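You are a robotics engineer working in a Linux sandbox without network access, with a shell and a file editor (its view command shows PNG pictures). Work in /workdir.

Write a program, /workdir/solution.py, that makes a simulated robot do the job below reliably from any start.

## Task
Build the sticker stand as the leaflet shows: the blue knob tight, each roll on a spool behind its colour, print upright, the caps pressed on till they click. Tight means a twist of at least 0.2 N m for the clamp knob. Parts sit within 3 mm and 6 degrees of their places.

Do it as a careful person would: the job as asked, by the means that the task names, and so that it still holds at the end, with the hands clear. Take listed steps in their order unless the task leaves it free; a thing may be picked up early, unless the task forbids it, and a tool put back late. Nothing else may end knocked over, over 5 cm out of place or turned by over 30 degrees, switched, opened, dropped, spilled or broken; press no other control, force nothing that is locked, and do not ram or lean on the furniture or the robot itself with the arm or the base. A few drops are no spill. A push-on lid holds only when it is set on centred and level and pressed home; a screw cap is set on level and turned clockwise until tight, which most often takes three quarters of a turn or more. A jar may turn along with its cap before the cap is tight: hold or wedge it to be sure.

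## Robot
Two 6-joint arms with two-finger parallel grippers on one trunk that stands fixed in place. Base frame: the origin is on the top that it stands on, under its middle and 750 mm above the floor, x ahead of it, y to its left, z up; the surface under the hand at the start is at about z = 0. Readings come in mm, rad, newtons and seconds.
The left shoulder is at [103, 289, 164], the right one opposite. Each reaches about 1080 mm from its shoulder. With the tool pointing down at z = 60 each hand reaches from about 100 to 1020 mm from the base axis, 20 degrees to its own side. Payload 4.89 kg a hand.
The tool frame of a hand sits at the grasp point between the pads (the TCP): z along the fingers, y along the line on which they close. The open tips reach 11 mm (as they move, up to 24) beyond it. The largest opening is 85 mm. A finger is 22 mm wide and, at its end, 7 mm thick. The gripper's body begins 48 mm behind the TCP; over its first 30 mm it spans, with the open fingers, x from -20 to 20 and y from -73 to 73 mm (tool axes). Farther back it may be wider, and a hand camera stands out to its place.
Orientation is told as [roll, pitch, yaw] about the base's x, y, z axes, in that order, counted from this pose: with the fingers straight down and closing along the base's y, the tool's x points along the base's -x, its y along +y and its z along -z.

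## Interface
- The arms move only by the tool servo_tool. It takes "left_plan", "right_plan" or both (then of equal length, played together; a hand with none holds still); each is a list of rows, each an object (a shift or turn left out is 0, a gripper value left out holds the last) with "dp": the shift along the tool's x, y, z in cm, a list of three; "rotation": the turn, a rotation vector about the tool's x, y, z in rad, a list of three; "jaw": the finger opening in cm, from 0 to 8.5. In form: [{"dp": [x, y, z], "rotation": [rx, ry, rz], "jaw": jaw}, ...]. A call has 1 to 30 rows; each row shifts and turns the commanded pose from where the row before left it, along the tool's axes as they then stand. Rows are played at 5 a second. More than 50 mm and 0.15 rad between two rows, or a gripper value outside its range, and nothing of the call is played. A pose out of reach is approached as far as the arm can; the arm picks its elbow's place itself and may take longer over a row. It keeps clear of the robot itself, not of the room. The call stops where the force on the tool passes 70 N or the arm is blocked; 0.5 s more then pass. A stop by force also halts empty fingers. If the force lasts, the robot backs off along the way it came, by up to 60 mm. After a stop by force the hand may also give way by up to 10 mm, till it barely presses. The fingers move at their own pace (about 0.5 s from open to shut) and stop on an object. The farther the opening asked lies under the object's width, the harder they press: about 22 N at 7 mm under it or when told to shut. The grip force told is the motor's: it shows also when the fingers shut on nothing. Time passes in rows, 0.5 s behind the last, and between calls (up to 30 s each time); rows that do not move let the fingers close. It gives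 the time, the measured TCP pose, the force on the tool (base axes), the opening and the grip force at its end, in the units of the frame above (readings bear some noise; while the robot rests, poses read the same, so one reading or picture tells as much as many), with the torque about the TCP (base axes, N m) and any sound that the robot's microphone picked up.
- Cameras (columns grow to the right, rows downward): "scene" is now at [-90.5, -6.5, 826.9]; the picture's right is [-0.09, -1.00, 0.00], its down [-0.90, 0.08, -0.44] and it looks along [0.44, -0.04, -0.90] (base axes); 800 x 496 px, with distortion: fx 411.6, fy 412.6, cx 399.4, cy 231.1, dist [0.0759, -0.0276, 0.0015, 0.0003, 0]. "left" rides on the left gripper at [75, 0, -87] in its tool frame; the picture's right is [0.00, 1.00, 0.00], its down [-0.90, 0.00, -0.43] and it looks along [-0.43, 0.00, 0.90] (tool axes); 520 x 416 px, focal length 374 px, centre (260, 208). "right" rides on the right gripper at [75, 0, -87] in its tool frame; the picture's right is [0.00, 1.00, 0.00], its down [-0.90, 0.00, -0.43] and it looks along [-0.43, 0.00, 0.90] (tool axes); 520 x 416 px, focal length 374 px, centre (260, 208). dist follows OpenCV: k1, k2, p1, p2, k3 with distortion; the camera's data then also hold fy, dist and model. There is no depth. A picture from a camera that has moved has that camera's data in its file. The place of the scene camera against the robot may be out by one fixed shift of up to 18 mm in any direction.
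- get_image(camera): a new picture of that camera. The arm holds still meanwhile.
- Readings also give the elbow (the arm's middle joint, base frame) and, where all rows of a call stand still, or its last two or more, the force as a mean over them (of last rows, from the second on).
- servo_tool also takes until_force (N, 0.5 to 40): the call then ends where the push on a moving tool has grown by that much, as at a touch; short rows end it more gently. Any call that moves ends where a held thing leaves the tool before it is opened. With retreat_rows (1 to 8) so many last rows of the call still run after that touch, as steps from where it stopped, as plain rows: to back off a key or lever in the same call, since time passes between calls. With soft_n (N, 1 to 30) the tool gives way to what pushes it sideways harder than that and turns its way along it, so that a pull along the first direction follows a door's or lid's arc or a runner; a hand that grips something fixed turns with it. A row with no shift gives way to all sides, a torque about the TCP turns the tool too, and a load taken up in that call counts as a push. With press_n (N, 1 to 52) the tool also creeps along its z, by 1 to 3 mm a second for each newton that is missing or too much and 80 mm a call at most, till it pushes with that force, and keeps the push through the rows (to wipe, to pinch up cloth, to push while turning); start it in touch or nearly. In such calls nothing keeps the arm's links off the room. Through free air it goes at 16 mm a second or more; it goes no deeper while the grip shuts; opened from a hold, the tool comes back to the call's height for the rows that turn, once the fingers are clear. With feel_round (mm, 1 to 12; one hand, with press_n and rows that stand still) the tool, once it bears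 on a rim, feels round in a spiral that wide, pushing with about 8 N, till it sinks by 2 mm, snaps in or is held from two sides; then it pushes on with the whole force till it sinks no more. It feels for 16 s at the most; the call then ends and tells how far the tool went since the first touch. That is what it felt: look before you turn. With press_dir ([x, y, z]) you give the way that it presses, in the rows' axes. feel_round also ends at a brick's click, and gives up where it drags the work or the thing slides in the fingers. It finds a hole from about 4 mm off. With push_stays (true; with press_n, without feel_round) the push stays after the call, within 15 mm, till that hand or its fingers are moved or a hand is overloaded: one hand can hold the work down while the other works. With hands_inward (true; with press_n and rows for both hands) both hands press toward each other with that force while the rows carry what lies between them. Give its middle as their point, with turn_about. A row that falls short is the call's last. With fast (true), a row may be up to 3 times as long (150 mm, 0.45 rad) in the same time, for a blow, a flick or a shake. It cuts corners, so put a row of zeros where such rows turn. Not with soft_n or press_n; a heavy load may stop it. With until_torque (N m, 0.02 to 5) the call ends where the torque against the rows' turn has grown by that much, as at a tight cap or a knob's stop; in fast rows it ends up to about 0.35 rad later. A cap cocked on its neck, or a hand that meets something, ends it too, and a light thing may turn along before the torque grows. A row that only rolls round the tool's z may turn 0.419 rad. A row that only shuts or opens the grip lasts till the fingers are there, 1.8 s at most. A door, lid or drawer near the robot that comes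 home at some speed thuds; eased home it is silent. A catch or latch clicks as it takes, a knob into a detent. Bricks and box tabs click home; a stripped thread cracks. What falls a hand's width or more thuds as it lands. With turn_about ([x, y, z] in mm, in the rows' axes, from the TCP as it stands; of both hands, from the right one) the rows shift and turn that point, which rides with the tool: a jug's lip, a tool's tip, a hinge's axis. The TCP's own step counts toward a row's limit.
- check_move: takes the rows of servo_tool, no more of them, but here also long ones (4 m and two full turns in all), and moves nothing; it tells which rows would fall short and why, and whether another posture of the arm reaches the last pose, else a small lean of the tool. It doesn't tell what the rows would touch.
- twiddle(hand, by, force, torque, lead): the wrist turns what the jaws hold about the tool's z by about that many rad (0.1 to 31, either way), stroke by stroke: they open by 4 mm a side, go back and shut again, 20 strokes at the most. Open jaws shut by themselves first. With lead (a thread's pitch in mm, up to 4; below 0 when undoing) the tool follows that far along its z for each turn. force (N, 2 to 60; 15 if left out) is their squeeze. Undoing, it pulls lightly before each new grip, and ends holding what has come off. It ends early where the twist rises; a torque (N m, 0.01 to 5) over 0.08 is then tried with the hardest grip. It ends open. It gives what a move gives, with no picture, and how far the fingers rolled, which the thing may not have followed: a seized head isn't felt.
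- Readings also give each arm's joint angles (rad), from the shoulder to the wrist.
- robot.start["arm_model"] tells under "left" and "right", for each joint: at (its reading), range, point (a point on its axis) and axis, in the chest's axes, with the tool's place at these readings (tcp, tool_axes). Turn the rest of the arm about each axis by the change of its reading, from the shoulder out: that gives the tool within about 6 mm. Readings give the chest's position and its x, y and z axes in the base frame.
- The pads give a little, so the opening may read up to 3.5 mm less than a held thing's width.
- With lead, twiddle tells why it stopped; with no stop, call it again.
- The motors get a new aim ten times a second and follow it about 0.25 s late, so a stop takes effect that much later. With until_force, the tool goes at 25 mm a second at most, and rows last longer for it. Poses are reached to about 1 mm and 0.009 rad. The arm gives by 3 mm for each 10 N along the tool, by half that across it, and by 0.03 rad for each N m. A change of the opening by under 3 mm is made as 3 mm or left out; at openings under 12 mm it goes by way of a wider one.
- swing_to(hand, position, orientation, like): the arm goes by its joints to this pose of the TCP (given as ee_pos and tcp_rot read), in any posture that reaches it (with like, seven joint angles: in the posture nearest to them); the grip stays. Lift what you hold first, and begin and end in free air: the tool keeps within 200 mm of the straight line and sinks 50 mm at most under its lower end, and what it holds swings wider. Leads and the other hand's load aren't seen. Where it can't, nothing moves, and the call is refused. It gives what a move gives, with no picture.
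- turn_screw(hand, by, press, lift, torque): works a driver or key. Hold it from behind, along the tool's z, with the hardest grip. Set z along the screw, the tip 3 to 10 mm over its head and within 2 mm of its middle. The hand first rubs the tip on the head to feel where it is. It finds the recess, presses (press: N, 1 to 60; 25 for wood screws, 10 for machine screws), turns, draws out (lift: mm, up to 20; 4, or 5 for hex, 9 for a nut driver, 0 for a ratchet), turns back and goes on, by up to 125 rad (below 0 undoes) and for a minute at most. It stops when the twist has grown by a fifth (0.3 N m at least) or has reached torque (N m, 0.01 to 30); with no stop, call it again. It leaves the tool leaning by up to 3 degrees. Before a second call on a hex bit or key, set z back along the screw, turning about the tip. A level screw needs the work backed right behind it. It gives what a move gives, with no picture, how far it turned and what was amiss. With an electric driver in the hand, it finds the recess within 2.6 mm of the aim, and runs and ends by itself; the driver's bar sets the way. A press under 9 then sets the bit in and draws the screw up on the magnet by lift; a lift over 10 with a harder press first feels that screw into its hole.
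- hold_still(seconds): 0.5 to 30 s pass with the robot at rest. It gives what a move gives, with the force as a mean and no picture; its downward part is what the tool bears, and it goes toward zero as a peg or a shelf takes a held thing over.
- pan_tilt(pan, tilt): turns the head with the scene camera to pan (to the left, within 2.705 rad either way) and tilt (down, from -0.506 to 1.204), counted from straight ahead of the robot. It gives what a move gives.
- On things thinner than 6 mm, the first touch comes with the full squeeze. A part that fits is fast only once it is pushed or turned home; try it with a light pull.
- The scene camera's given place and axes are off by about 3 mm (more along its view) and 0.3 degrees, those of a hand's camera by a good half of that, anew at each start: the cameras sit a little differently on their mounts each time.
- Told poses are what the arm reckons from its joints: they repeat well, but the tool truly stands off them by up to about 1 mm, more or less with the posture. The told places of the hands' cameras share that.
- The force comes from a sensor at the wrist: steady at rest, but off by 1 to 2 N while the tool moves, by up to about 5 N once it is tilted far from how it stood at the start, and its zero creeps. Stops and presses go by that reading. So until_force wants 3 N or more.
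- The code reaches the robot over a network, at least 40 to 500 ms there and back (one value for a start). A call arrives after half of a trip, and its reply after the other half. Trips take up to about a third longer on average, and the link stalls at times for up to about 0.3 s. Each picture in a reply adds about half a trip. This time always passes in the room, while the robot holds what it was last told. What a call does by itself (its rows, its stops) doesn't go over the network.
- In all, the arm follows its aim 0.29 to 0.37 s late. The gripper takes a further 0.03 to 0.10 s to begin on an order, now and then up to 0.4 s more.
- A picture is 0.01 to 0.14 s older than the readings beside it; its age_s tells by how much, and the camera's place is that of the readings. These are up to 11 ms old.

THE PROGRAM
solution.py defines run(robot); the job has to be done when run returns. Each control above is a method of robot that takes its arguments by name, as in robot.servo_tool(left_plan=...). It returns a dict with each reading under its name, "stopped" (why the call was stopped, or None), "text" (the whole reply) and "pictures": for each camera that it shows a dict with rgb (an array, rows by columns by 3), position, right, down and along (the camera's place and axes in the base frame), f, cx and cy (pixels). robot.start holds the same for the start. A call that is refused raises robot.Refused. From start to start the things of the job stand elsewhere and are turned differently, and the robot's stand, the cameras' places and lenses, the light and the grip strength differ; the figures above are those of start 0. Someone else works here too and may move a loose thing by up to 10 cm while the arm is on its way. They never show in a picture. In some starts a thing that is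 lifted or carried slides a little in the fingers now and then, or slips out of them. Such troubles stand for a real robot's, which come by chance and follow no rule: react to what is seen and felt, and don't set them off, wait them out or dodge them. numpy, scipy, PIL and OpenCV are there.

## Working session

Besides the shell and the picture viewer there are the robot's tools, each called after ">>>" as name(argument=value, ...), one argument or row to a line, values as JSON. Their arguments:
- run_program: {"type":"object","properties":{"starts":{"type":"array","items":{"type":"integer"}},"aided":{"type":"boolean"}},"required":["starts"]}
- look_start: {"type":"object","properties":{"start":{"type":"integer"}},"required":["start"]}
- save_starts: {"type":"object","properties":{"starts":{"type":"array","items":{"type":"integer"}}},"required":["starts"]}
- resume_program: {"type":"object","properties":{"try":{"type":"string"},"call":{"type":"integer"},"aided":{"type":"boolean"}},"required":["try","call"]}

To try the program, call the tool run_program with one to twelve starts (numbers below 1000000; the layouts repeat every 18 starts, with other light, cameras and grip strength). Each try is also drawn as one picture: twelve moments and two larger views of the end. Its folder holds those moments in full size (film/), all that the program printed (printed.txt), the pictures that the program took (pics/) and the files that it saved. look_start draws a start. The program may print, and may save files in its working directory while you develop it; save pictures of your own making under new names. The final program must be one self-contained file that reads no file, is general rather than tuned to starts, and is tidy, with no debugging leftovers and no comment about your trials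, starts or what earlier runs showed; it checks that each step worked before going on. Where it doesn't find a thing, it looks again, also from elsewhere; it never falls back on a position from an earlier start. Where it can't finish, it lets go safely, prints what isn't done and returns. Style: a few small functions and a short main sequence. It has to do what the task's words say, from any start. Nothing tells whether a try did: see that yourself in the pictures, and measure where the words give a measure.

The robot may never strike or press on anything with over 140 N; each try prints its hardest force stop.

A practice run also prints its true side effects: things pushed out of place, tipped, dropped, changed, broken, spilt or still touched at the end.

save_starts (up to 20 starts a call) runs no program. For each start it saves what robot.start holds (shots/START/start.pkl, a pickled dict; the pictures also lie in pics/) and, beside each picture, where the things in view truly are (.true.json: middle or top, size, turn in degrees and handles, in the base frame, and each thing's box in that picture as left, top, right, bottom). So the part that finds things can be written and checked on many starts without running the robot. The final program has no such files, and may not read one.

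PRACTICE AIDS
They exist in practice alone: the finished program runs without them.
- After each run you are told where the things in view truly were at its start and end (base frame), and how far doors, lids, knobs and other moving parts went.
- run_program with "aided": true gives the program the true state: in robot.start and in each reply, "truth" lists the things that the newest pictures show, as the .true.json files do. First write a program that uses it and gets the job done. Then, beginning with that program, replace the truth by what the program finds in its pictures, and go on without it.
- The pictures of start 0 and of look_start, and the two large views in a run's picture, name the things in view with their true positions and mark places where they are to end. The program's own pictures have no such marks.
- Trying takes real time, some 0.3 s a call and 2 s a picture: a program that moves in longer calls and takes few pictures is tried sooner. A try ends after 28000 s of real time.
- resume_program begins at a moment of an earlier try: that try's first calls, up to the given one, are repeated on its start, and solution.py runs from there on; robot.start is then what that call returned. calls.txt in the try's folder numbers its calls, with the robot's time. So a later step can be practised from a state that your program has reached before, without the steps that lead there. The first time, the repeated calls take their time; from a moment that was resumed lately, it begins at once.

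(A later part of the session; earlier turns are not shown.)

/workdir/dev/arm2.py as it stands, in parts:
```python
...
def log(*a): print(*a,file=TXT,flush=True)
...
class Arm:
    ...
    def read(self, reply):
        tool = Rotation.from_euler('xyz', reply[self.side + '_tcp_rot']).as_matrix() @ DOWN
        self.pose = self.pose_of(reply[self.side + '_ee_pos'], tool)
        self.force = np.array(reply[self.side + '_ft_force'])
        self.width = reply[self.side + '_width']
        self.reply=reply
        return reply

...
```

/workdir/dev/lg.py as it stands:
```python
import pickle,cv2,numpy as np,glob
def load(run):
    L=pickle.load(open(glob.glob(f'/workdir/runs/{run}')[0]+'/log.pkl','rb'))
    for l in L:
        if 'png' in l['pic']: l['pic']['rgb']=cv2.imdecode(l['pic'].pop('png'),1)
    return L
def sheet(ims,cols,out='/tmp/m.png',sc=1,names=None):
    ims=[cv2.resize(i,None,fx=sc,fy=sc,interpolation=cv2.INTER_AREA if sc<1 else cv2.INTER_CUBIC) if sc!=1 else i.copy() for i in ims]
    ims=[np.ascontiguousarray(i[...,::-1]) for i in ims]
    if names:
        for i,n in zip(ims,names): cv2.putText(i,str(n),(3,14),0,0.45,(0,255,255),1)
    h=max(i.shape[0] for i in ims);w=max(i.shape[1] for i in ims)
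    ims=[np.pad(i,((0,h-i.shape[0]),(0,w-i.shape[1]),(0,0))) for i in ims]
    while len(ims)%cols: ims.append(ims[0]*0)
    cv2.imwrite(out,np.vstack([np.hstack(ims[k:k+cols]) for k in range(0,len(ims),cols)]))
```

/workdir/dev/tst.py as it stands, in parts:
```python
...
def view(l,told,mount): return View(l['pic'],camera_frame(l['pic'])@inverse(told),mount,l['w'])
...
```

```bash
mkdir -p /workdir/dev/src && cd /workdir/dev/src && cat > a_geometry.py <<'E'
"""Builds the sticker stand: guide bar, clamp knob, three spools, three rolls, three caps.

Lengths are in mm and angles in rad. A place is a 4x4 frame in the base frame; that of a part has its origin in the
middle of its foot and z along its bore. A pose of a hand is (x, y, z, roll, lean, yaw), all angles zero with the
fingers straight down. Things are found by fitting their edges to the pictures of the hand's camera.
"""
from collections import namedtuple
from itertools import combinations, product

import cv2
import numpy as np
from scipy.ndimage import map_coordinates
from scipy.optimize import least_squares
from scipy.spatial.transform import Rotation

DOWN = np.diag([-1., 1., -1.])
UP = np.array([0., 0., 1.])


class Setback(Exception):
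    """A step went wrong and may be tried again."""


# ---------------------------------------------------------------- geometry

def turn(vector):
    return Rotation.from_rotvec(vector).as_matrix()


def turn_of(matrix):
    return Rotation.from_matrix(matrix).as_rotvec()


def frame(position=(0, 0, 0), axes=np.eye(3)):
    matrix = np.eye(4)
    matrix[:3, :3], matrix[:3, 3] = axes, position
    return matrix


def inverse(place):
    return frame(-place[:3, 3] @ place[:3, :3], place[:3, :3].T)


def apply(place, points):
    return np.asarray(points, float) @ place[:3, :3].T + place[:3, 3]


def nudged(place, change):
    return frame(place[:3, 3] + change[:3], turn(change[3:]) @ place[:3, :3])


def apart(place, other):
    """The level distance between two places."""
    return np.linalg.norm(place[:2, 3] - other[:2, 3])


def tilt_of(place):
    return np.arccos(np.clip(place[2, 2], -1, 1))


def tool_frame(pose):
    return frame(pose[:3], turn(pose[5] * UP) @ turn([pose[3], pose[4], 0]) @ DOWN)


def grid(*spans):
    return np.stack(np.meshgrid(*spans), -1).reshape(-1, len(spans))


E
cat > b_things.py <<'E'
# ---------------------------------------------------------------- what the things look like

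def segment(start, end, spacing=4):
    """Points along an edge, each followed by the edge's direction there."""
    start, way = np.array(start, float), np.subtract(end, start)
    length = np.linalg.norm(way)
    count = max(2, int(length / spacing))
    points = start + np.outer((np.arange(count) + 0.5) / count, way)
    return np.hstack([points, np.tile(way / length, (count, 1))])


def ring(radius, z, y=0):
    angle = np.linspace(0, 2 * np.pi, int(12 + 1.2 * radius), endpoint=False)
    cos, sin = np.cos(angle), np.sin(angle)
    return np.column_stack([radius * cos, y + radius * sin, z + 0 * cos, -sin, cos, 0 * cos])


def rectangle(x, y, z, half_x, half_y):
    corners = [(x + i * half_x, y + j * half_y, z) for i, j in ((1, 1), (-1, 1), (-1, -1), (1, -1), (1, 1))]
    return np.vstack([segment(a, b) for a, b in zip(corners, corners[1:])])


class Shape:
    """Sharp edges on a body of upright drums (y, radius, low, high) and a block (half x, half y, height)."""

    def __init__(self, edges, drums=(), block=(0, 0, 0)):
        self.edges, self.drums, self.block = np.vstack(edges), drums, block

    def contains(self, points, margin=-0.4):
        x, y, z = np.moveaxis(points, -1, 0)
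        half_x, half_y, height = self.block
        inside = (abs(x) < half_x + margin) & (abs(y) < half_y + margin) & (z > -margin) & (z < height + margin)
        for middle, radius, low, high in self.drums:
            inside |= (np.hypot(x, y - middle) < radius + margin) & (z > low - margin) & (z < high + margin)
        return inside

    def outline(self, eye):
        """The sharp edges and the drums' sides that can be seen from this point."""
        edges = [self.edges]
        for (middle, radius, low, high), side in product(self.drums, (-1, 1)):
            distance = np.hypot(eye[0], eye[1] - middle)
            if high - low > 6 and distance > 1.5 * radius:
                angle = np.arctan2(eye[1] - middle, eye[0]) + side * np.arccos(radius / distance)
                x, y = radius * np.cos(angle), middle + radius * np.sin(angle)
                edges.append(segment((x, y, low), (x, y, high)))
        edges = np.vstack(edges)
        rays = eye - edges[:, :3]
        rays /= np.linalg.norm(rays, axis=1, keepdims=True)
        return edges[~self.contains(edges[:, None, :3] + rays[:, None] * np.r_[1:8, 8:70:2][:, None]).any(1)]


def tip_length(opening):
    return np.interp(opening, [22, 32, 56, 85], [24, 23.4, 19.8, 10.9])


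PAD_EDGES = [((-11, 42.55, -25), (-11, 42.55, 6)), ((-7, 42.55, 11.26), (8, 42.55, 11.26)),
             ((11, 43.96, -25), (11, 43.96, 9)), ((11, 49.05, -25), (11, 49.05, 9)),
             ((11, 44.5, -26.3), (11, 48.5, -26.3)), ((11, 43, 11.25), (11, 48, 11.25))]
OPEN_FINGERS = Shape([segment(*np.multiply(edge, (1, side, 1)), 1.5) for edge in PAD_EDGES for side in (-1, 1)])

# The stand's frame lies on the table under its middle, with x from the labels toward the spindles.
LANES, LABEL_X, SPINDLE_X, STUD_X = (-100, 0, 100), -22, 35, -55
BOARD_TOP, STAND_TOP, STUD_TIP, SPINDLE_TIP = 8, 20, 42, 83
LABELS = Shape([rectangle(LABEL_X, y, STAND_TOP + 0.3, 10, 35) for y in LANES])

# size: the radius of its coloured patch; width, opening and grip: of the part, of the jaws round it, and the TCP's
# height over its foot.
Part = namedtuple('Part', 'name shape colour size width opening grip')
POSTS, HOLES = (-135, -53, 53, 135), (-95, 0, 95)
BAR = Part('guide bar', Shape([rectangle(0, 0, 12, 11, 145), *(ring(3.4, 12, y) for y in HOLES),
                               *(ring(3.5, 52, y) for y in POSTS)], [(y, 4, 12, 52) for y in POSTS], (11, 145, 12)),
           'white', 9, 22, 46, 26)
KNOB = Part('clamp knob', Shape([ring(14.7, 18), ring(15.65, 16.85), ring(15.65, 5.2), ring(3.3, 17.5)],
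                                [(0, 10, 0, 5), (0, 15.6, 5, 17.3)]), 'blue', 16, 31.5, 54, 27)
SPOOL = Part('spool', Shape([ring(38.05, 2.3), ring(10, 47), ring(12, 45), ring(4.4, 46)],
                            [(0, 37.5, 0.5, 2.8), (0, 12, 2, 45.5)]), 'white', 34, 24, 50, 42)
ROLL_SHAPE = Shape([ring(27.8, 0.6), ring(27.8, 39.45), ring(12.5, 40), ring(14.5, 40)], [(0, 28, 0, 39.5)])
ROLLS = [Part(colour + ' roll', ROLL_SHAPE, colour, 28, 56, 82, 34) for colour in ('red', 'yellow', 'green')]
CAP = Part('cap', Shape([ring(20, 0.9), ring(8.95, 21), ring(10.75, 18.8)], [(0, 19.5, 0, 1.5), (0, 10.9, 1, 19.3)]),
           'black', 18, 21.5, 44, 27)


E
cat > c_seeing.py <<'E'
# ---------------------------------------------------------------- seeing

class View:
    """One picture of a hand's camera, with the places of that camera and of the tool."""

    def __init__(self, picture, tool, mount, opening):
        self.tool, self.camera, self.opening = tool, tool @ mount, opening
        self.focal, self.centre = picture['f'], np.array([picture['cx'], picture['cy']]) - 0.5
        self.rgb = cv2.GaussianBlur(picture['rgb'].astype(np.float32), (0, 0), 0.8)
        self.last = np.array(self.rgb.shape[1::-1]) - 1
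        slope = cv2.Sobel(self.rgb, -1, 1, 0) + 1j * cv2.Sobel(self.rgb, -1, 0, 1)
        energy = (abs(slope) ** 2).sum(2)
        self.grain = np.sqrt(np.median(energy)) / 8
        self.slopes = (slope ** 2).sum(2) / (energy + 8 * np.median(energy) + 200)
        red, green, blue = logs = np.log(np.moveaxis(self.rgb, -1, 0) + 8)
        tints = {'red': (red - np.maximum(green, blue)) * 1.2, 'yellow': (np.minimum(red, green) - blue) * 0.8,
                 'green': (green - np.maximum(red, blue)) * 2, 'blue': (blue - np.maximum(red, green)) * 1.8,
                 'white': logs.min(0) - np.median(logs.min(0)), 'black': np.median(logs.max(0)) + 0.4 - logs.max(0)}
        self.tints = {colour: np.clip(tint, 0, 1) for colour, tint in tints.items()}

    def project(self, points):
        local = apply(inverse(self.camera), points)
        return local[..., :2] / np.maximum(local[..., 2:], 1) * self.focal + self.centre

    def on_plane(self, pixels, z):
        flat = (np.asarray(pixels, float) - self.centre) / self.focal
        rays = np.concatenate([flat, np.ones_like(flat[..., :1])], -1) @ self.camera[:3, :3].T
        return self.camera[:3, 3] + rays * (z - self.camera[2, 3]) / rays[..., 2:]

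    def at(self, image, points):
        pixels = np.clip(np.rint(self.project(points)).astype(int), 0, self.last)
        return image[pixels[..., 1], pixels[..., 0]]

    def shows(self, points):
        """Which points are in the picture and not behind a finger."""
        pixels = self.project(points)
        clear = ((pixels > 4) & (pixels < self.last - 4)).all(-1)
        eye, local = apply(inverse(self.tool), self.camera[:3, 3]), apply(inverse(self.tool), points)
        for x in (12, 0, -12):
            share = (eye[0] - x) / np.maximum(eye[0] - local[..., 0], 1e-6)
            crossing = eye + share[..., None] * (local - eye)
            aside, behind = abs(crossing[..., 1]) - self.opening / 2, tip_length(self.opening) + 1.5 - crossing[..., 2]
            clear &= ~((share < 1) & (behind > 0) & (aside > -1) & (aside < 11 + 0.8 * behind))
        return clear

    def outline(self, shape, place):
        """The shape's edge points that are in sight, in its own frame, and their normals in the picture."""
        edges = shape.outline(apply(inverse(place), self.camera[:3, 3]))
        edges = edges[self.shows(apply(place, edges[:, :3]))]
        points, ahead = edges[:, :3], edges[:, :3] + 0.1 * edges[:, 3:]
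        along = (self.project(apply(place, ahead)) - self.project(apply(place, points))) @ [1, 1j]
        return points, 1j * along / (abs(along) + 1e-9)

    def scores(self, shape, place, shifts=np.zeros((1, 3))):
        """For each shift of the place, the share of the outline that lies on edges of the picture."""
        points, normals = self.outline(shape, place)
        slopes = self.at(self.slopes, apply(place, points) + shifts[:, None])
        return (slopes @ normals.conj() ** 2).real / max(len(points), 25)

    def edges(self, shape, place, reach):
        """Outline points, the picture's edge points within so many pixels of them, and the normals."""
        points, normals = self.outline(shape, place)
        normals = np.column_stack([normals.real, normals.imag])
        steps = np.arange(-reach - 2, reach + 2.01, 0.25)
        line = self.project(apply(place, points))[:, None] + normals[:, None] * steps[:, None]
        colours = np.stack([map_coordinates(plane, line.T, order=1, mode='nearest').T for plane in self.rgb.T], -1)
        contrast, steps, line = np.linalg.norm(colours[:, 4:] - colours[:, :-4], axis=-1), steps[2:-2], line[:, 2:-2]
        peaks = contrast * (contrast >= np.roll(contrast, 1, 1)) * (contrast > np.roll(contrast, -1, 1))
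        best = (np.sqrt(peaks) * (abs(steps) <= reach) * np.exp(-0.5 * (steps / reach) ** 2)).argmax(1)
        strength = peaks[np.arange(len(best)), best] * (abs(steps[best]) <= reach)
        weight = np.clip(contrast - 0.7 * strength[:, None], 0, None) * (abs(steps - steps[best, None]) < 1.3) + 1e-9
        found = (line * weight[..., None]).sum(1) / weight.sum(1)[:, None]
        good = strength > 2 + 2 * self.grain
        return points[good], found[good], normals[good]

    def search(self, shape, place, reach):
        """The score and place of the best shift within this reach along x, y and z."""
        step = 1.5 * np.linalg.norm(place[:3, 3] - self.camera[:3, 3]) / self.focal
        shifts = step * grid(*(np.arange(-int(r / step), int(r / step) + 1) for r in reach))
        scores = self.scores(shape, place, shifts)
        return scores.max(), frame(shifts[scores.argmax()]) @ place

    def refine(self, shape, place, tilt, yaw):
        """The score and place of the best fit nearby; tilt and yaw are how unsure its angles are."""
        spread, guess = np.array([3, 3, 3, tilt, tilt, yaw]), np.zeros(6)
        for reach in (3, 2, 1.5):
            points, found, normals = self.edges(shape, nudged(place, guess * spread), reach)

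            def misses(trial):
                errors = ((self.project(apply(nudged(place, trial * spread), points)) - found) * normals).sum(1)
                return np.r_[np.sign(errors) * np.sqrt(np.log1p((3 * errors / reach) ** 2)), trial]

            guess = least_squares(misses, guess, max_nfev=30).x
        place = nudged(place, guess * spread)
        return self.scores(shape, place)[0], place

    def fit(self, shape, place, reach, tilt=0.002, yaw=0.002):
        return self.refine(shape, self.search(shape, place, reach)[1], tilt, yaw)

    def blobs(self, colour, size):
        """The pixels where a patch of this colour and radius stands out, seen from above."""
        sigma, tint = 0.6 * size * self.focal / self.camera[2, 3], self.tints[colour]
        lift = cv2.GaussianBlur(tint, (0, 0), sigma) - cv2.GaussianBlur(tint, (0, 0), 2.5 * sigma)
        peaks = (lift == cv2.dilate(lift, np.ones((int(2 * sigma) | 1,) * 2))) & (lift > 0.08)
        return np.argwhere(peaks)[:, ::-1]


E
cd /workdir && cat > dev/ot.py <<'E'
"""offline test helpers for the src/ pieces"""
import glob,pickle,time,collections,sys
import numpy as np, cv2
_src=''.join(open(f).read() for f in sorted(glob.glob('/workdir/dev/src/[a-y]_*.py')))
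exec(compile(_src,'solution','exec'))
sys.path.insert(0,'/workdir/dev')
from lg import sheet
np.set_printoptions(precision=2,suppress=True,linewidth=200)
def cached(): return pickle.load(open('/workdir/dev/cache.pkl','rb'))
def camf(p): return frame(p['position'],Rotation.from_matrix(np.transpose([p['right'],p['down'],p['along']])).as_matrix())
def V(l):
    pic=dict(l['pic'],rgb=cv2.imdecode(l['pic']['png'],1)); v=View(pic,camf(pic)@inverse(l['told']),l['mount'],l['w']); v.raw=pic['rgb']; return v
def part_of(name):
    for p,n in ((BAR,'guide bar'),(KNOB,'knob'),(SPOOL,'spool'),(ROLLS[0],'red'),(ROLLS[1],'yellow'),(ROLLS[2],'green'),(CAP,'cap')):
        if n in name: return p
def true_place(t):
    c=t['centre']; bar='guide bar' in t['name']
    if 'base' in t['name']: return frame([c[0],c[1],0],turn([0,0,np.radians(t['yaw']+90)]))
    return frame([c[0],c[1],c[2]-26 if bar else t['foot_top_z'][0]],turn([0,0,np.radians(t['yaw']+90) if bar else 0]))
def true_stand(l):
    b=[t for t in l['truth'] if 'base' in t['name']]
    return true_place(b[0]) if b else None
def closest(l,k):
    c=[t for t in l['truth'] if part_of(t['name']) and k in part_of(t['name']).name]
    return min(c,key=lambda t:np.linalg.norm(np.array(t['centre'])-l['pose'][:3])) if c else None
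def overlay(v,shape,place,half=None,gamma=0.6,size=400):
    P,_=v.outline(shape,place); uv=v.project(apply(place,P))
    if not len(uv): uv=v.project(place[None,:3,3]); half=half or 60
    c=(uv.max(0)+uv.min(0))/2; half=half or int((uv.max(0)-uv.min(0)).max()/2+8); sc=size/2/half
    x0,y0=c-half
    M=np.array([[sc,0,-x0*sc],[0,sc,-y0*sc]])
    im=cv2.warpAffine(v.raw,M,(size,size),flags=cv2.INTER_CUBIC); im=(255*(im/255.)**gamma).astype(np.uint8)
    for q in uv@M[:,:2].T+M[:,2]: cv2.circle(im,(int(round(q[0])),int(round(q[1]))),1,(255,0,255),-1)
    return im[::-1,::-1]
E
cat > dev/t8.py <<'E'
from ot import *
C=cached(); rng=np.random.default_rng(0)
stands={l['run']:true_stand(l) for l in C if l['tag']=='survey' and true_stand(l) is not None}
for tag in ('hover','around','held','after'):
  for k in ('bar','knob','spool','roll','cap'):
    R=[];t0=time.time()
    for l in [l for l in C if l['tag']==f'{tag} {k}'][:20]:
        t=closest(l,k)
        if t is None or t['tilt']>1 or np.hypot(*(np.array(t['centre'][:2])-l['pose'][:2]))>15: continue
        v=V(l); p=true_place(t); part=part_of(t['name'])
        p0=frame(rng.uniform(-2,2,3))@p
        sc,q=v.fit(part.shape,p0,(4,4,4),0.002,0.02 if k=='bar' else .002)
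        sc2,q2=v.refine(part.shape,q,0.05,0.02)
        row=[sc,*(q[:3,3]-p[:3,3]),sc2,*np.degrees(q2[:2,2]),*(q2[:3,3]-q[:3,3])]
        if tag in('held','after'):
            ss,s=v.fit(LABELS,frame(rng.uniform(-2,2,3))@stands[l['run']],(5,5,3),.002,.02)
            row+=[ss,*((inverse(s)@q)[:3,3]-(inverse(stands[l['run']])@p)[:3,3])]
        R.append(row)
    R=np.array(R); f=lambda a:' '.join(f'{m:5.2f}±{s:.2f}' for m,s in zip(a.mean(0),a.std(0)))
    print(f'{tag:6} {k:5} n{len(R):2} sc {R[:,0].min():.2f}/{R[:,0].mean():.2f} err',f(R[:,1:4]),'| tilt',f(R[:,5:7]),f'gain {(R[:,4]-R[:,0]).max():.2f}',*(['| stand',f'{R[:,10].min():.2f}',f(R[:,11:14])] if R.shape[1]>10 else []),f'{(time.time()-t0)/len(R):.1f}s')
E
cd dev && python3 t8.py
```

```text
hover  bar   n 9 sc 0.71/0.80 err  0.10±0.44  0.28±0.80 -0.02±0.64 | tilt  0.11±0.10  0.62±0.18 gain 0.00 0.1s
hover  knob  n11 sc 0.70/0.82 err  0.23±0.31 -0.22±0.43 -0.04±0.46 | tilt -0.36±0.42 -0.42±0.55 gain 0.01 0.1s
hover  spool n20 sc 0.73/0.79 err  0.55±0.23  0.04±0.33 -0.80±0.39 | tilt -0.06±0.05 -0.02±0.06 gain 0.01 0.1s
hover  roll  n20 sc 0.76/0.88 err  0.22±0.60  0.11±0.55  0.65±0.51 | tilt -0.12±0.45  0.01±0.20 gain 0.02 0.1s
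hover  cap   n20 sc 0.57/0.67 err  0.61±0.72 -0.19±0.55  0.43±0.49 | tilt -0.32±0.25  0.20±0.25 gain 0.01 0.1s
around bar   n 9 sc 0.82/0.88 err  0.13±0.35  0.54±0.81  0.10±0.37 | tilt  0.00±0.17  0.34±0.19 gain 0.07 0.1s
around knob  n10 sc 0.55/0.68 err  0.59±0.35 -0.04±0.37 -0.61±0.51 | tilt  0.32±0.19  0.14±0.30 gain 0.01 0.1s
around spool n19 sc 0.73/0.79 err  0.46±0.28  0.05±0.27 -0.24±0.27 | tilt -0.32±0.05  0.01±0.05 gain 0.01 0.1s
around roll  n20 sc 0.79/0.88 err  0.16±0.66  0.07±0.60  0.47±0.44 | tilt  0.10±0.13  0.02±0.10 gain 0.01 0.1s
around cap   n20 sc 0.53/0.67 err  0.61±0.70 -0.16±0.51  0.15±0.48 | tilt -0.08±0.26  0.13±0.12 gain 0.01 0.1s
held   bar   n 9 sc 0.77/0.87 err  0.14±0.49  0.52±0.75  0.01±0.30 | tilt  0.29±0.28  0.27±0.25 gain 0.06 | stand 0.82  0.12±0.36  0.11±0.39 -0.08±0.22 0.1s
held   knob  n10 sc 0.55/0.70 err  0.42±0.34  0.04±0.49 -0.40±0.34 | tilt -0.26±0.28 -0.37±0.70 gain 0.02 | stand 0.36  1.30±1.96 -1.71±2.54  0.28±1.90 0.1s
held   spool n20 sc 0.51/0.68 err  0.05±0.40  0.06±0.41  0.13±0.28 | tilt  0.30±0.12  0.02±0.18 gain 0.02 | stand 0.68  0.07±0.38  0.15±0.20 -0.32±0.48 0.1s
held   roll  n20 sc 0.79/0.84 err -0.00±0.30 -0.14±0.44  0.46±0.50 | tilt -0.04±0.26  0.09±0.18 gain 0.01 | stand 0.71 -0.13±0.31  0.11±0.36  0.04±0.47 0.1s
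held   cap   n20 sc 0.54/0.63 err  0.62±0.32  0.00±0.47 -0.22±0.54 | tilt  0.40±0.37 -0.10±0.31 gain 0.02 | stand 0.68  0.44±0.42  0.24±0.38 -0.66±0.66 0.1s
after  bar   n 9 sc 0.72/0.78 err  0.15±0.51  0.38±1.17  0.38±0.93 | tilt  0.09±0.24  0.69±0.22 gain 0.01 | stand 0.93  0.05±0.32  0.01±1.20  0.32±0.66 0.1s
after  knob  n10 sc 0.79/0.84 err -0.42±0.34 -0.12±0.49  0.78±0.49 | tilt -0.46±0.34 -0.49±0.62 gain 0.01 | stand 0.30 -0.33±0.26 -0.07±0.32  0.88±0.48 0.1s
after  spool n20 sc 0.62/0.70 err  0.22±0.42  0.12±0.36  0.15±0.60 | tilt -0.03±0.22 -0.09±0.19 gain 0.01 | stand 0.68  0.21±0.34  0.23±0.33 -0.33±0.58 0.1s
after  roll  n20 sc 0.71/0.82 err -0.22±0.51 -0.09±0.32  1.08±0.50 | tilt  0.42±0.33  0.03±0.21 gain 0.04 | stand 0.66 -0.37±0.49  0.14±0.43  0.71±0.55 0.1s
after  cap   n20 sc 0.53/0.62 err  0.18±0.37 -0.25±0.35  0.08±0.62 | tilt -0.19±0.33  0.05±0.22 gain 0.01 | stand 0.67 -0.01±0.29  0.09±0.20 -0.18±0.47 0.1s
```

```bash
cd /workdir/dev && python3 - <<'E'
from ot import *
C=cached()
ims=[]
for tag in ('held bar','held knob','held spool','held roll','held cap','after knob'):
    l=[l for l in C if l['tag']==tag][1]; v=V(l); im=v.raw.copy()
    s=[true_stand(q) for q in C if q['run']==l['run'] and q['tag']=='survey'][0]
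    for q in v.project(apply(s,v.outline(LABELS,s)[0])): cv2.circle(im,tuple(int(round(x)) for x in q),1,(255,0,255),-1)
    ims.append(im[::-1,::-1])
sheet(ims,3)
E
```

```text
(no output)
```

View /tmp/m.png

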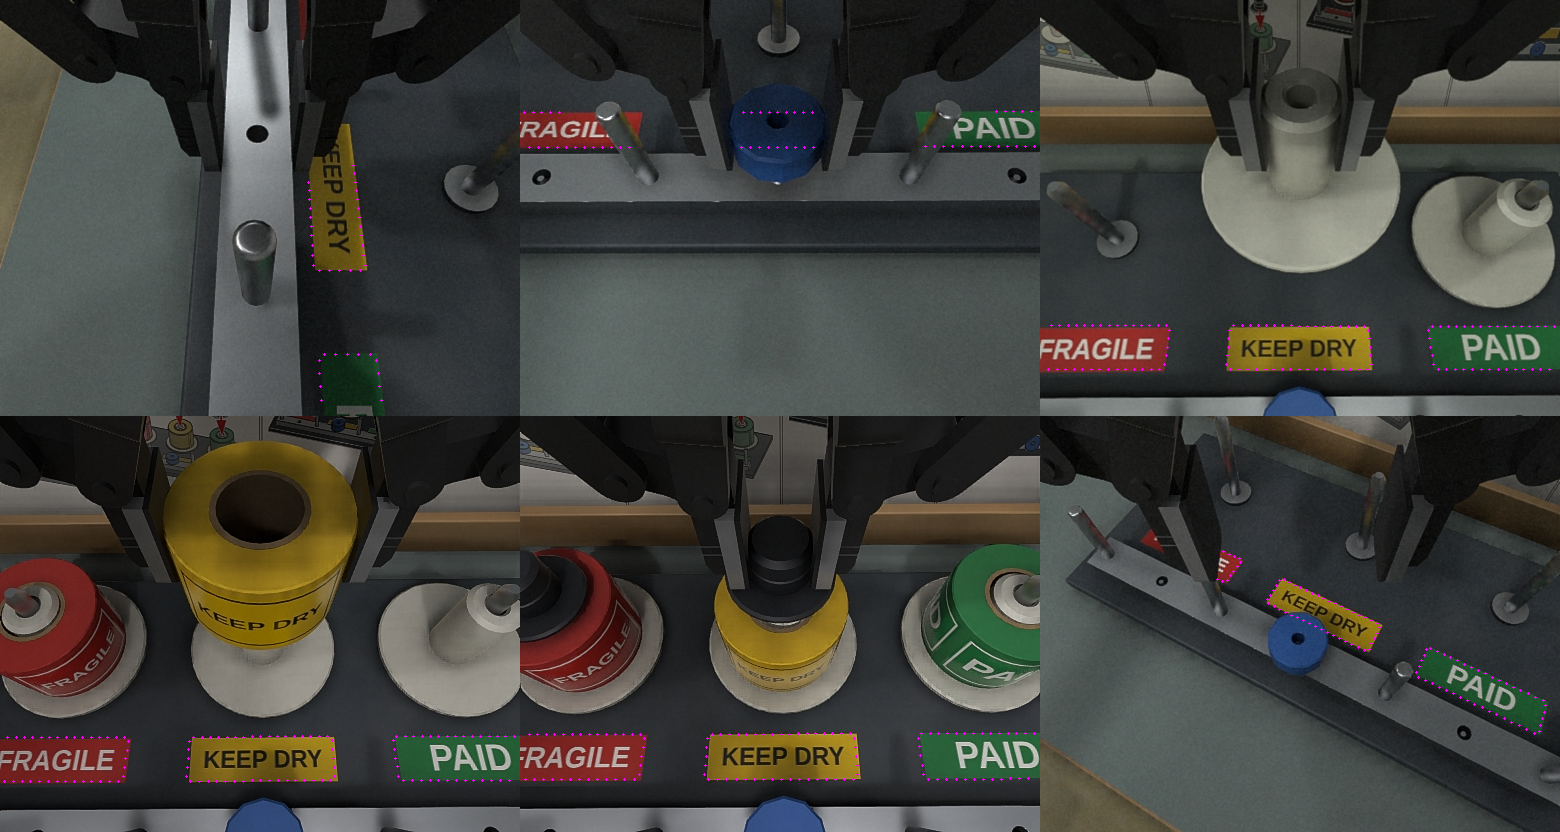

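```bash
cd /workdir/dev/src && cat > d_finding.py <<'E'
def level_place(start, end, z):
    """The place midway between two points whose y runs from one to the other."""
    x, y = (end - start)[:2]
    return frame([*(start + end)[:2] / 2, z], turn(np.arctan2(-x, y) * UP))


def find_stand(view):
    """The stand's place and the colours of its labels from right to left, or None."""
    patches = []
    for roll in ROLLS:
        tint = view.tints[roll.colour]
        mask = cv2.morphologyEx(np.uint8(tint > 0.55), cv2.MORPH_CLOSE, np.ones((5, 5)))
        _, _, boxes, middles = cv2.connectedComponentsWithStats(mask)
        patches.append([(view.on_plane(middle, STAND_TOP), roll.colour)
                        for box, middle in zip(boxes[1:], middles[1:]) if 400 < box[4] < 2500])
    for three in product(*patches):
        (right, middle, left), colours = zip(*sorted(three, key=lambda patch: patch[0][1]))
        if abs(np.linalg.norm(left - right) - 200) < 25 and np.linalg.norm((left + right) / 2 - middle) < 15:
            score, place = view.fit(LABELS, level_place(right, left, 0) @ frame([-LABEL_X, 0, 0]), (6, 12, 0), yaw=0.03)
            if score > 0.6:
                return place, colours


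def tint_of(view, part, place):
    """How strongly the part's colour shows on its body."""
    radius, z = (8, 12) if part is BAR else max((drum[1] - 4, drum[3]) for drum in part.shape.drums)
    points = apply(place, ring(radius, z)[:, :3] * [1, 16 if part is BAR else 1, 1])
    points = points[view.shows(points)]
    return np.median(view.at(view.tints[part.colour], points)) if len(points) else 0


def guesses(view, part):
    """Rough places where the part may stand: its coloured patch or, for the bar, its two outer holes."""
    if part is not BAR:
        return [frame([*view.on_plane(pixel, BOARD_TOP + part.grip / 2)[:2], BOARD_TOP])
                for pixel in view.blobs(part.colour, part.size)]
    bright = cv2.medianBlur(np.uint8(255 * view.tints['white']), 15) > 50
    holes = [view.on_plane(pixel, STAND_TOP) for pixel in view.blobs('black', 3.4) if bright[pixel[1], pixel[0]]]
    return [level_place(a, b, BOARD_TOP) for a, b in combinations(holes, 2) if abs(np.linalg.norm(a - b) - 190) < 10]


E
cd .. && cat > t9.py <<'E'
from ot import *
C=[l for l in cached() if l['tag'].split()[0] in('survey','top','refind')]
stands={l['run']:true_stand(l) for l in C if l['tag']=='survey' and true_stand(l) is not None}
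T=collections.defaultdict(list);F=collections.defaultdict(list);M=collections.defaultdict(list)
t0=time.time(); E=[]
for l in C:
    v=V(l); S=stands[l['run']]
    r=find_stand(v); vis=len(v.outline(LABELS,S)[0])/len(LABELS.edges)
    if r: E.append([*(r[0]-S)[:3,3],np.degrees(r[0][1,0]-S[1,0])]); assert r[1]==('green','yellow','red')
    elif vis>0.8: print('stand missed',l['run'],l['i'],vis)
    for part in (BAR,KNOB,SPOOL,*ROLLS,CAP):
        tr=[t for t in l['truth'] if part_of(t['name']) is part]
        hit=set()
        for g in guesses(v,part):
            if g[0,3]>S[0,3]+115: continue
            sc,p=v.fit(part.shape,g,(14,14,0) if part is not BAR else (3,3,6),*((0.002,.002) if part is not BAR else (.08,.02)))
            d=[np.hypot(*(np.array(t['centre'][:2])-p[:2,3])) for t in tr]
            if d and min(d)<25 and tr[np.argmin(d)]['foot_top_z'][0]>15: continue
            n=len(v.outline(part.shape,p)[0])
            row=(round(float(sc),2),round(float(tint_of(v,part,p)),2),n,l['run'][-2:],l['i'],p[:3,3].round().tolist())
            if d and min(d)<5: T[part.name].append(row); hit.add(np.argmin(d))
            else: F[part.name].append(row)
        for j,t in enumerate(tr):
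            if j not in hit and t['foot_top_z'][0]<15:
                M[part.name].append((len(v.outline(part.shape,true_place(t))[0]),l['run'][-2:],l['i']))
print(len(C),time.time()-t0,'stand',len(E),np.mean(E,0),np.std(E,0),np.abs(E).max(0))
for n in T:
    print(n,'true',len(T[n]),'lowest',[r[:5] for r in sorted(T[n])[:4]],'min tint',sorted(r[1] for r in T[n])[:3])
    print('   false',len(F[n]),'highest',sorted(F[n])[-4:])
    print('   missed',sorted(M[n])[-6:])
E
python3 t9.py
```

```text
stand missed 013_start20 43 1.0
stand missed 013_start20 89 0.803030303030303
155 163.8124964237213 stand 37 [-0.26 -0.09  0.46  0.05] [0.67 0.87 0.81 0.1 ] [1.64 1.86 3.26 0.29]
guide bar true 20 lowest [(0.62, 0.65, 333, '23', 5), (0.68, 0.59, 344, 't1', 5), (0.68, 0.89, 338, '23', 0), (0.72, 0.57, 344, '12', 5)] min tint [0.56, 0.57, 0.57]
   false 478 highest [(0.44, 0.68, 344, '23', 5, [124.0, 67.0, 8.0]), (0.44, 0.84, 340, '26', 0, [186.0, 3.0, 9.0]), (0.47, 0.71, 311, '23', 5, [145.0, -16.0, 9.0]), (0.48, 0.72, 342, '21', 5, [187.0, -83.0, 8.0])]
   missed [(152, '25', 4), (152, '26', 4), (152, '27', 4), (154, '21', 4), (182, '22', 4), (201, '23', 4)]
yellow roll true 46 lowest [(0.18, 0.0, 5, '24', 5), (0.21, 0.0, 6, '26', 5), (0.32, 0.0, 10, 't1', 5), (0.42, 1.0, 12, '27', 5)] min tint [0.0, 0.0, 0.0]
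   false 208 highest [(0.28, 0.28, 66, '26', 65, [105.0, -522.0, 7.0]), (0.51, 0.0, 25, '22', 5, [320.0, -100.0, 10.0]), (0.52, 0.85, 33, '25', 74, [309.0, -44.0, 5.0]), (0.59, 0.86, 33, '25', 73, [308.0, -46.0, 8.0])]
   missed [(0, 't1', 12), (0, 't1', 19), (0, 't1', 26), (0, 't1', 33), (5, '22', 0), (10, '12', 0)]
cap true 181 lowest [(0.16, 1.0, 4, '22', 5), (0.59, 1.0, 90, '12', 64), (0.59, 1.0, 90, '22', 48), (0.6, 1.0, 77, '21', 58)] min tint [0.51, 0.61, 0.63]
   false 2814 highest [(0.53, 0.27, 29, '25', 0, [234.0, 211.0, 9.0]), (0.54, 0.0, 90, '24', 44, [290.0, -277.0, 6.0]), (0.54, 0.0, 90, '26', 44, [291.0, -280.0, 6.0]), (0.55, 0.97, 38, '22', 82, [367.0, -53.0, 9.0])]
   missed [(0, 't1', 26), (0, 't1', 33), (0, 't1', 33), (0, 't1', 33), (0, 't1', 40), (0, 't1', 40)]
clamp knob true 21 lowest [(0.81, 0.8, 96, '12', 4), (0.83, 0.76, 104, '12', 12), (0.83, 0.95, 96, '23', 4), (0.84, 0.73, 96, 't1', 4)] min tint [0.62, 0.69, 0.7]
   false 56 highest [(0.31, 0.23, 97, '27', 5, [25.0, -8.0, 8.0]), (0.38, 0.22, 97, '23', 0, [199.0, -269.0, 7.0]), (0.45, 0.22, 96, '20', 89, [373.0, -35.0, 10.0]), (0.46, 0.0, 17, '20', 68, [1.0, -9.0, 8.0])]
   missed [(0, '26', 0), (0, '26', 5), (0, '27', 0), (0, '27', 5), (0, 't1', 0), (0, 't1', 5)]
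spool true 123 lowest [(0.32, 0.64, 11, '26', 0), (0.35, 0.69, 14, '25', 0), (0.4, 0.8, 16, '27', 0), (0.43, 0.83, 11, '20', 0)] min tint [0.48, 0.53, 0.53]
   false 436 highest [(0.42, 0.0, 26, '25', 69, [7.0, -525.0, 9.0]), (0.42, 0.0, 26, '25', 73, [8.0, -524.0, 9.0]), (0.44, 0.0, 20, 't1', 65, [7.0, -532.0, 8.0]), (0.54, 0.48, 42, '25', 5, [234.0, 199.0, 7.0])]
   missed [(43, 't1', 0), (47, '23', 0), (47, '26', 0), (48, '24', 12), (49, '22', 15), (49, '24', 0)]
red roll true 12 lowest [(0.64, 1.0, 78, '12', 44), (0.74, 1.0, 122, '22', 47), (0.83, 1.0, 139, '21', 44), (0.86, 1.0, 139, '24', 44)] min tint [1.0, 1.0, 1.0]
   false 169 highest [(0.98, 0.26, 101, '24', 51, [285.0, -275.0, 10.0]), (0.98, 0.26, 114, '27', 47, [285.0, -275.0, 9.0]), (0.98, 0.29, 101, '25', 55, [285.0, -274.0, 8.0]), (0.98, 0.29, 113, '25', 44, [285.0, -275.0, 8.0])]
   missed [(0, 't1', 5), (0, 't1', 12), (0, 't1', 19), (0, 't1', 26), (0, 't1', 33), (0, 't1', 40)]
green roll true 35 lowest [(0.0, 0.0, 0, '25', 0), (0.0, 0.0, 0, '26', 0), (0.0, 0.0, 0, '27', 0), (0.72, 0.92, 140, '21', 44)] min tint [0.0, 0.0, 0.0]
   false 176 highest [(0.48, 0.88, 25, 't1', 72, [309.0, -149.0, 9.0]), (0.49, 0.99, 23, '27', 75, [309.0, -146.0, 9.0]), (0.5, 0.46, 25, '20', 75, [310.0, -153.0, 8.0]), (0.54, 0.98, 26, '24', 72, [309.0, -148.0, 8.0])]
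   missed [(0, 't1', 5), (0, 't1', 12), (0, 't1', 19), (0, 't1', 26), (0, 't1', 33), (0, 't1', 40)]
```

```bash
cd /workdir/dev && python3 - <<'E'
from ot import *
C=cached()
stands={l['run']:true_stand(l) for l in C if l['tag']=='survey' and true_stand(l) is not None}
for l in C:
    if l['tag']=='survey' and abs(l['pose'][1]-stands[l['run']][1,3])<60 and l['i']<50:
        v=V(l); S=stands[l['run']]
        o=[]
        for c,y in (('red',100),('yellow',0),('green',-100)):
            P=apply(S,grid([-30,-29,-15,-14],y+np.arange(-30,30,3.),[20]))
            o.append(f"{c} {np.median(v.at(v.tints[c],P)):.2f}")
        bg=apply(S,grid([-120,-100],np.arange(-130,130,10.),[8])); tb=apply(S,grid([-220,-190],np.arange(-130,130,10.),[0]))
        print(l['run'],l['side'],*o,'board',[round(float(np.median(v.at(v.tints[c],bg))),2) for c in v.tints],'table',[round(float(np.median(v.at(v.tints[c],tb))),2) for c in v.tints])
E
```

```text
012_start1 right red 1.00 yellow 1.00 green 0.95 board [0.0, 0.0, 0.11, 0.0, 0.0, 0.72] table [0.06, 0.22, 0.0, 0.0, 0.12, 0.19]
012_start1 left red 1.00 yellow 0.89 green 0.84 board [0.0, 0.0, 0.03, 0.0, 0.14, 0.35] table [0.1, 0.19, 0.0, 0.0, 0.01, 0.25]
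012_start12 right red 1.00 yellow 1.00 green 0.91 board [0.0, 0.0, 0.05, 0.0, 0.0, 0.72] table [0.08, 0.2, 0.0, 0.0, 0.05, 0.21]
012_start12 left red 1.00 yellow 0.93 green 0.62 board [0.0, 0.0, 0.08, 0.0, 0.15, 0.39] table [0.1, 0.21, 0.0, 0.0, 0.01, 0.24]
013_start20 right red 1.00 yellow 0.84 green 0.76 board [0.0, 0.0, 0.0, 0.08, 0.0, 0.72] table [0.03, 0.14, 0.0, 0.0, 0.21, 0.19]
013_start20 left red 0.97 yellow 0.72 green 0.59 board [0.0, 0.0, 0.0, 0.13, 0.03, 0.37] table [0.01, 0.12, 0.0, 0.0, 0.2, 0.26]
013_start21 right red 1.00 yellow 1.00 green 1.00 board [0.0, 0.0, 0.11, 0.0, 0.0, 0.76] table [0.07, 0.22, 0.0, 0.0, 0.07, 0.22]
013_start21 left red 1.00 yellow 0.89 green 0.90 board [0.0, 0.0, 0.08, 0.0, 0.16, 0.32] table [0.05, 0.2, 0.0, 0.0, 0.06, 0.23]
013_start22 right red 1.00 yellow 0.98 green 0.92 board [0.0, 0.0, 0.08, 0.0, 0.2, 0.33] table [0.07, 0.18, 0.0, 0.0, 0.0, 0.38]
013_start22 left red 1.00 yellow 0.95 green 0.92 board [0.0, 0.0, 0.12, 0.0, 0.18, 0.35] table [0.09, 0.24, 0.0, 0.0, 0.0, 0.26]
013_start23 right red 1.00 yellow 0.88 green 0.73 board [0.0, 0.0, 0.0, 0.09, 0.16, 0.23] table [0.0, 0.09, 0.08, 0.0, 0.15, 0.32]
013_start23 left red 0.80 yellow 0.77 green 0.66 board [0.0, 0.0, 0.0, 0.0, 0.15, 0.33] table [0.05, 0.18, 0.0, 0.0, 0.02, 0.32]
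013_start24 right red 1.00 yellow 0.91 green 0.82 board [0.0, 0.0, 0.04, 0.0, 0.0, 0.77] table [0.05, 0.19, 0.0, 0.0, 0.08, 0.24]
013_start24 left red 1.00 yellow 0.85 green 0.87 board [0.0, 0.0, 0.08, 0.0, 0.13, 0.39] table [0.1, 0.21, 0.0, 0.0, 0.01, 0.26]
013_start25 right red 1.00 yellow 0.88 green 0.83 board [0.0, 0.0, 0.0, 0.0, 0.04, 0.58] table [0.08, 0.18, 0.0, 0.0, 0.19, 0.11]
013_start25 left red 1.00 yellow 0.89 green 0.89 board [0.0, 0.01, 0.07, 0.0, 0.14, 0.39] table [0.16, 0.22, 0.0, 0.0, 0.04, 0.11]
013_start26 right red 1.00 yellow 0.80 green 0.88 board [0.0, 0.0, 0.12, 0.0, 0.04, 0.64] table [0.08, 0.21, 0.0, 0.0, 0.21, 0.08]
013_start26 left red 1.00 yellow 0.73 green 0.85 board [0.0, 0.02, 0.13, 0.0, 0.12, 0.36] table [0.11, 0.24, 0.0, 0.0, 0.05, 0.12]
013_start27 right red 1.00 yellow 0.95 green 0.86 board [0.0, 0.0, 0.05, 0.0, 0.0, 0.76] table [0.05, 0.2, 0.0, 0.0, 0.13, 0.18]
013_start27 left red 1.00 yellow 0.90 green 0.83 board [0.0, 0.0, 0.07, 0.0, 0.15, 0.4] table [0.1, 0.21, 0.0, 0.0, 0.01, 0.27]
```

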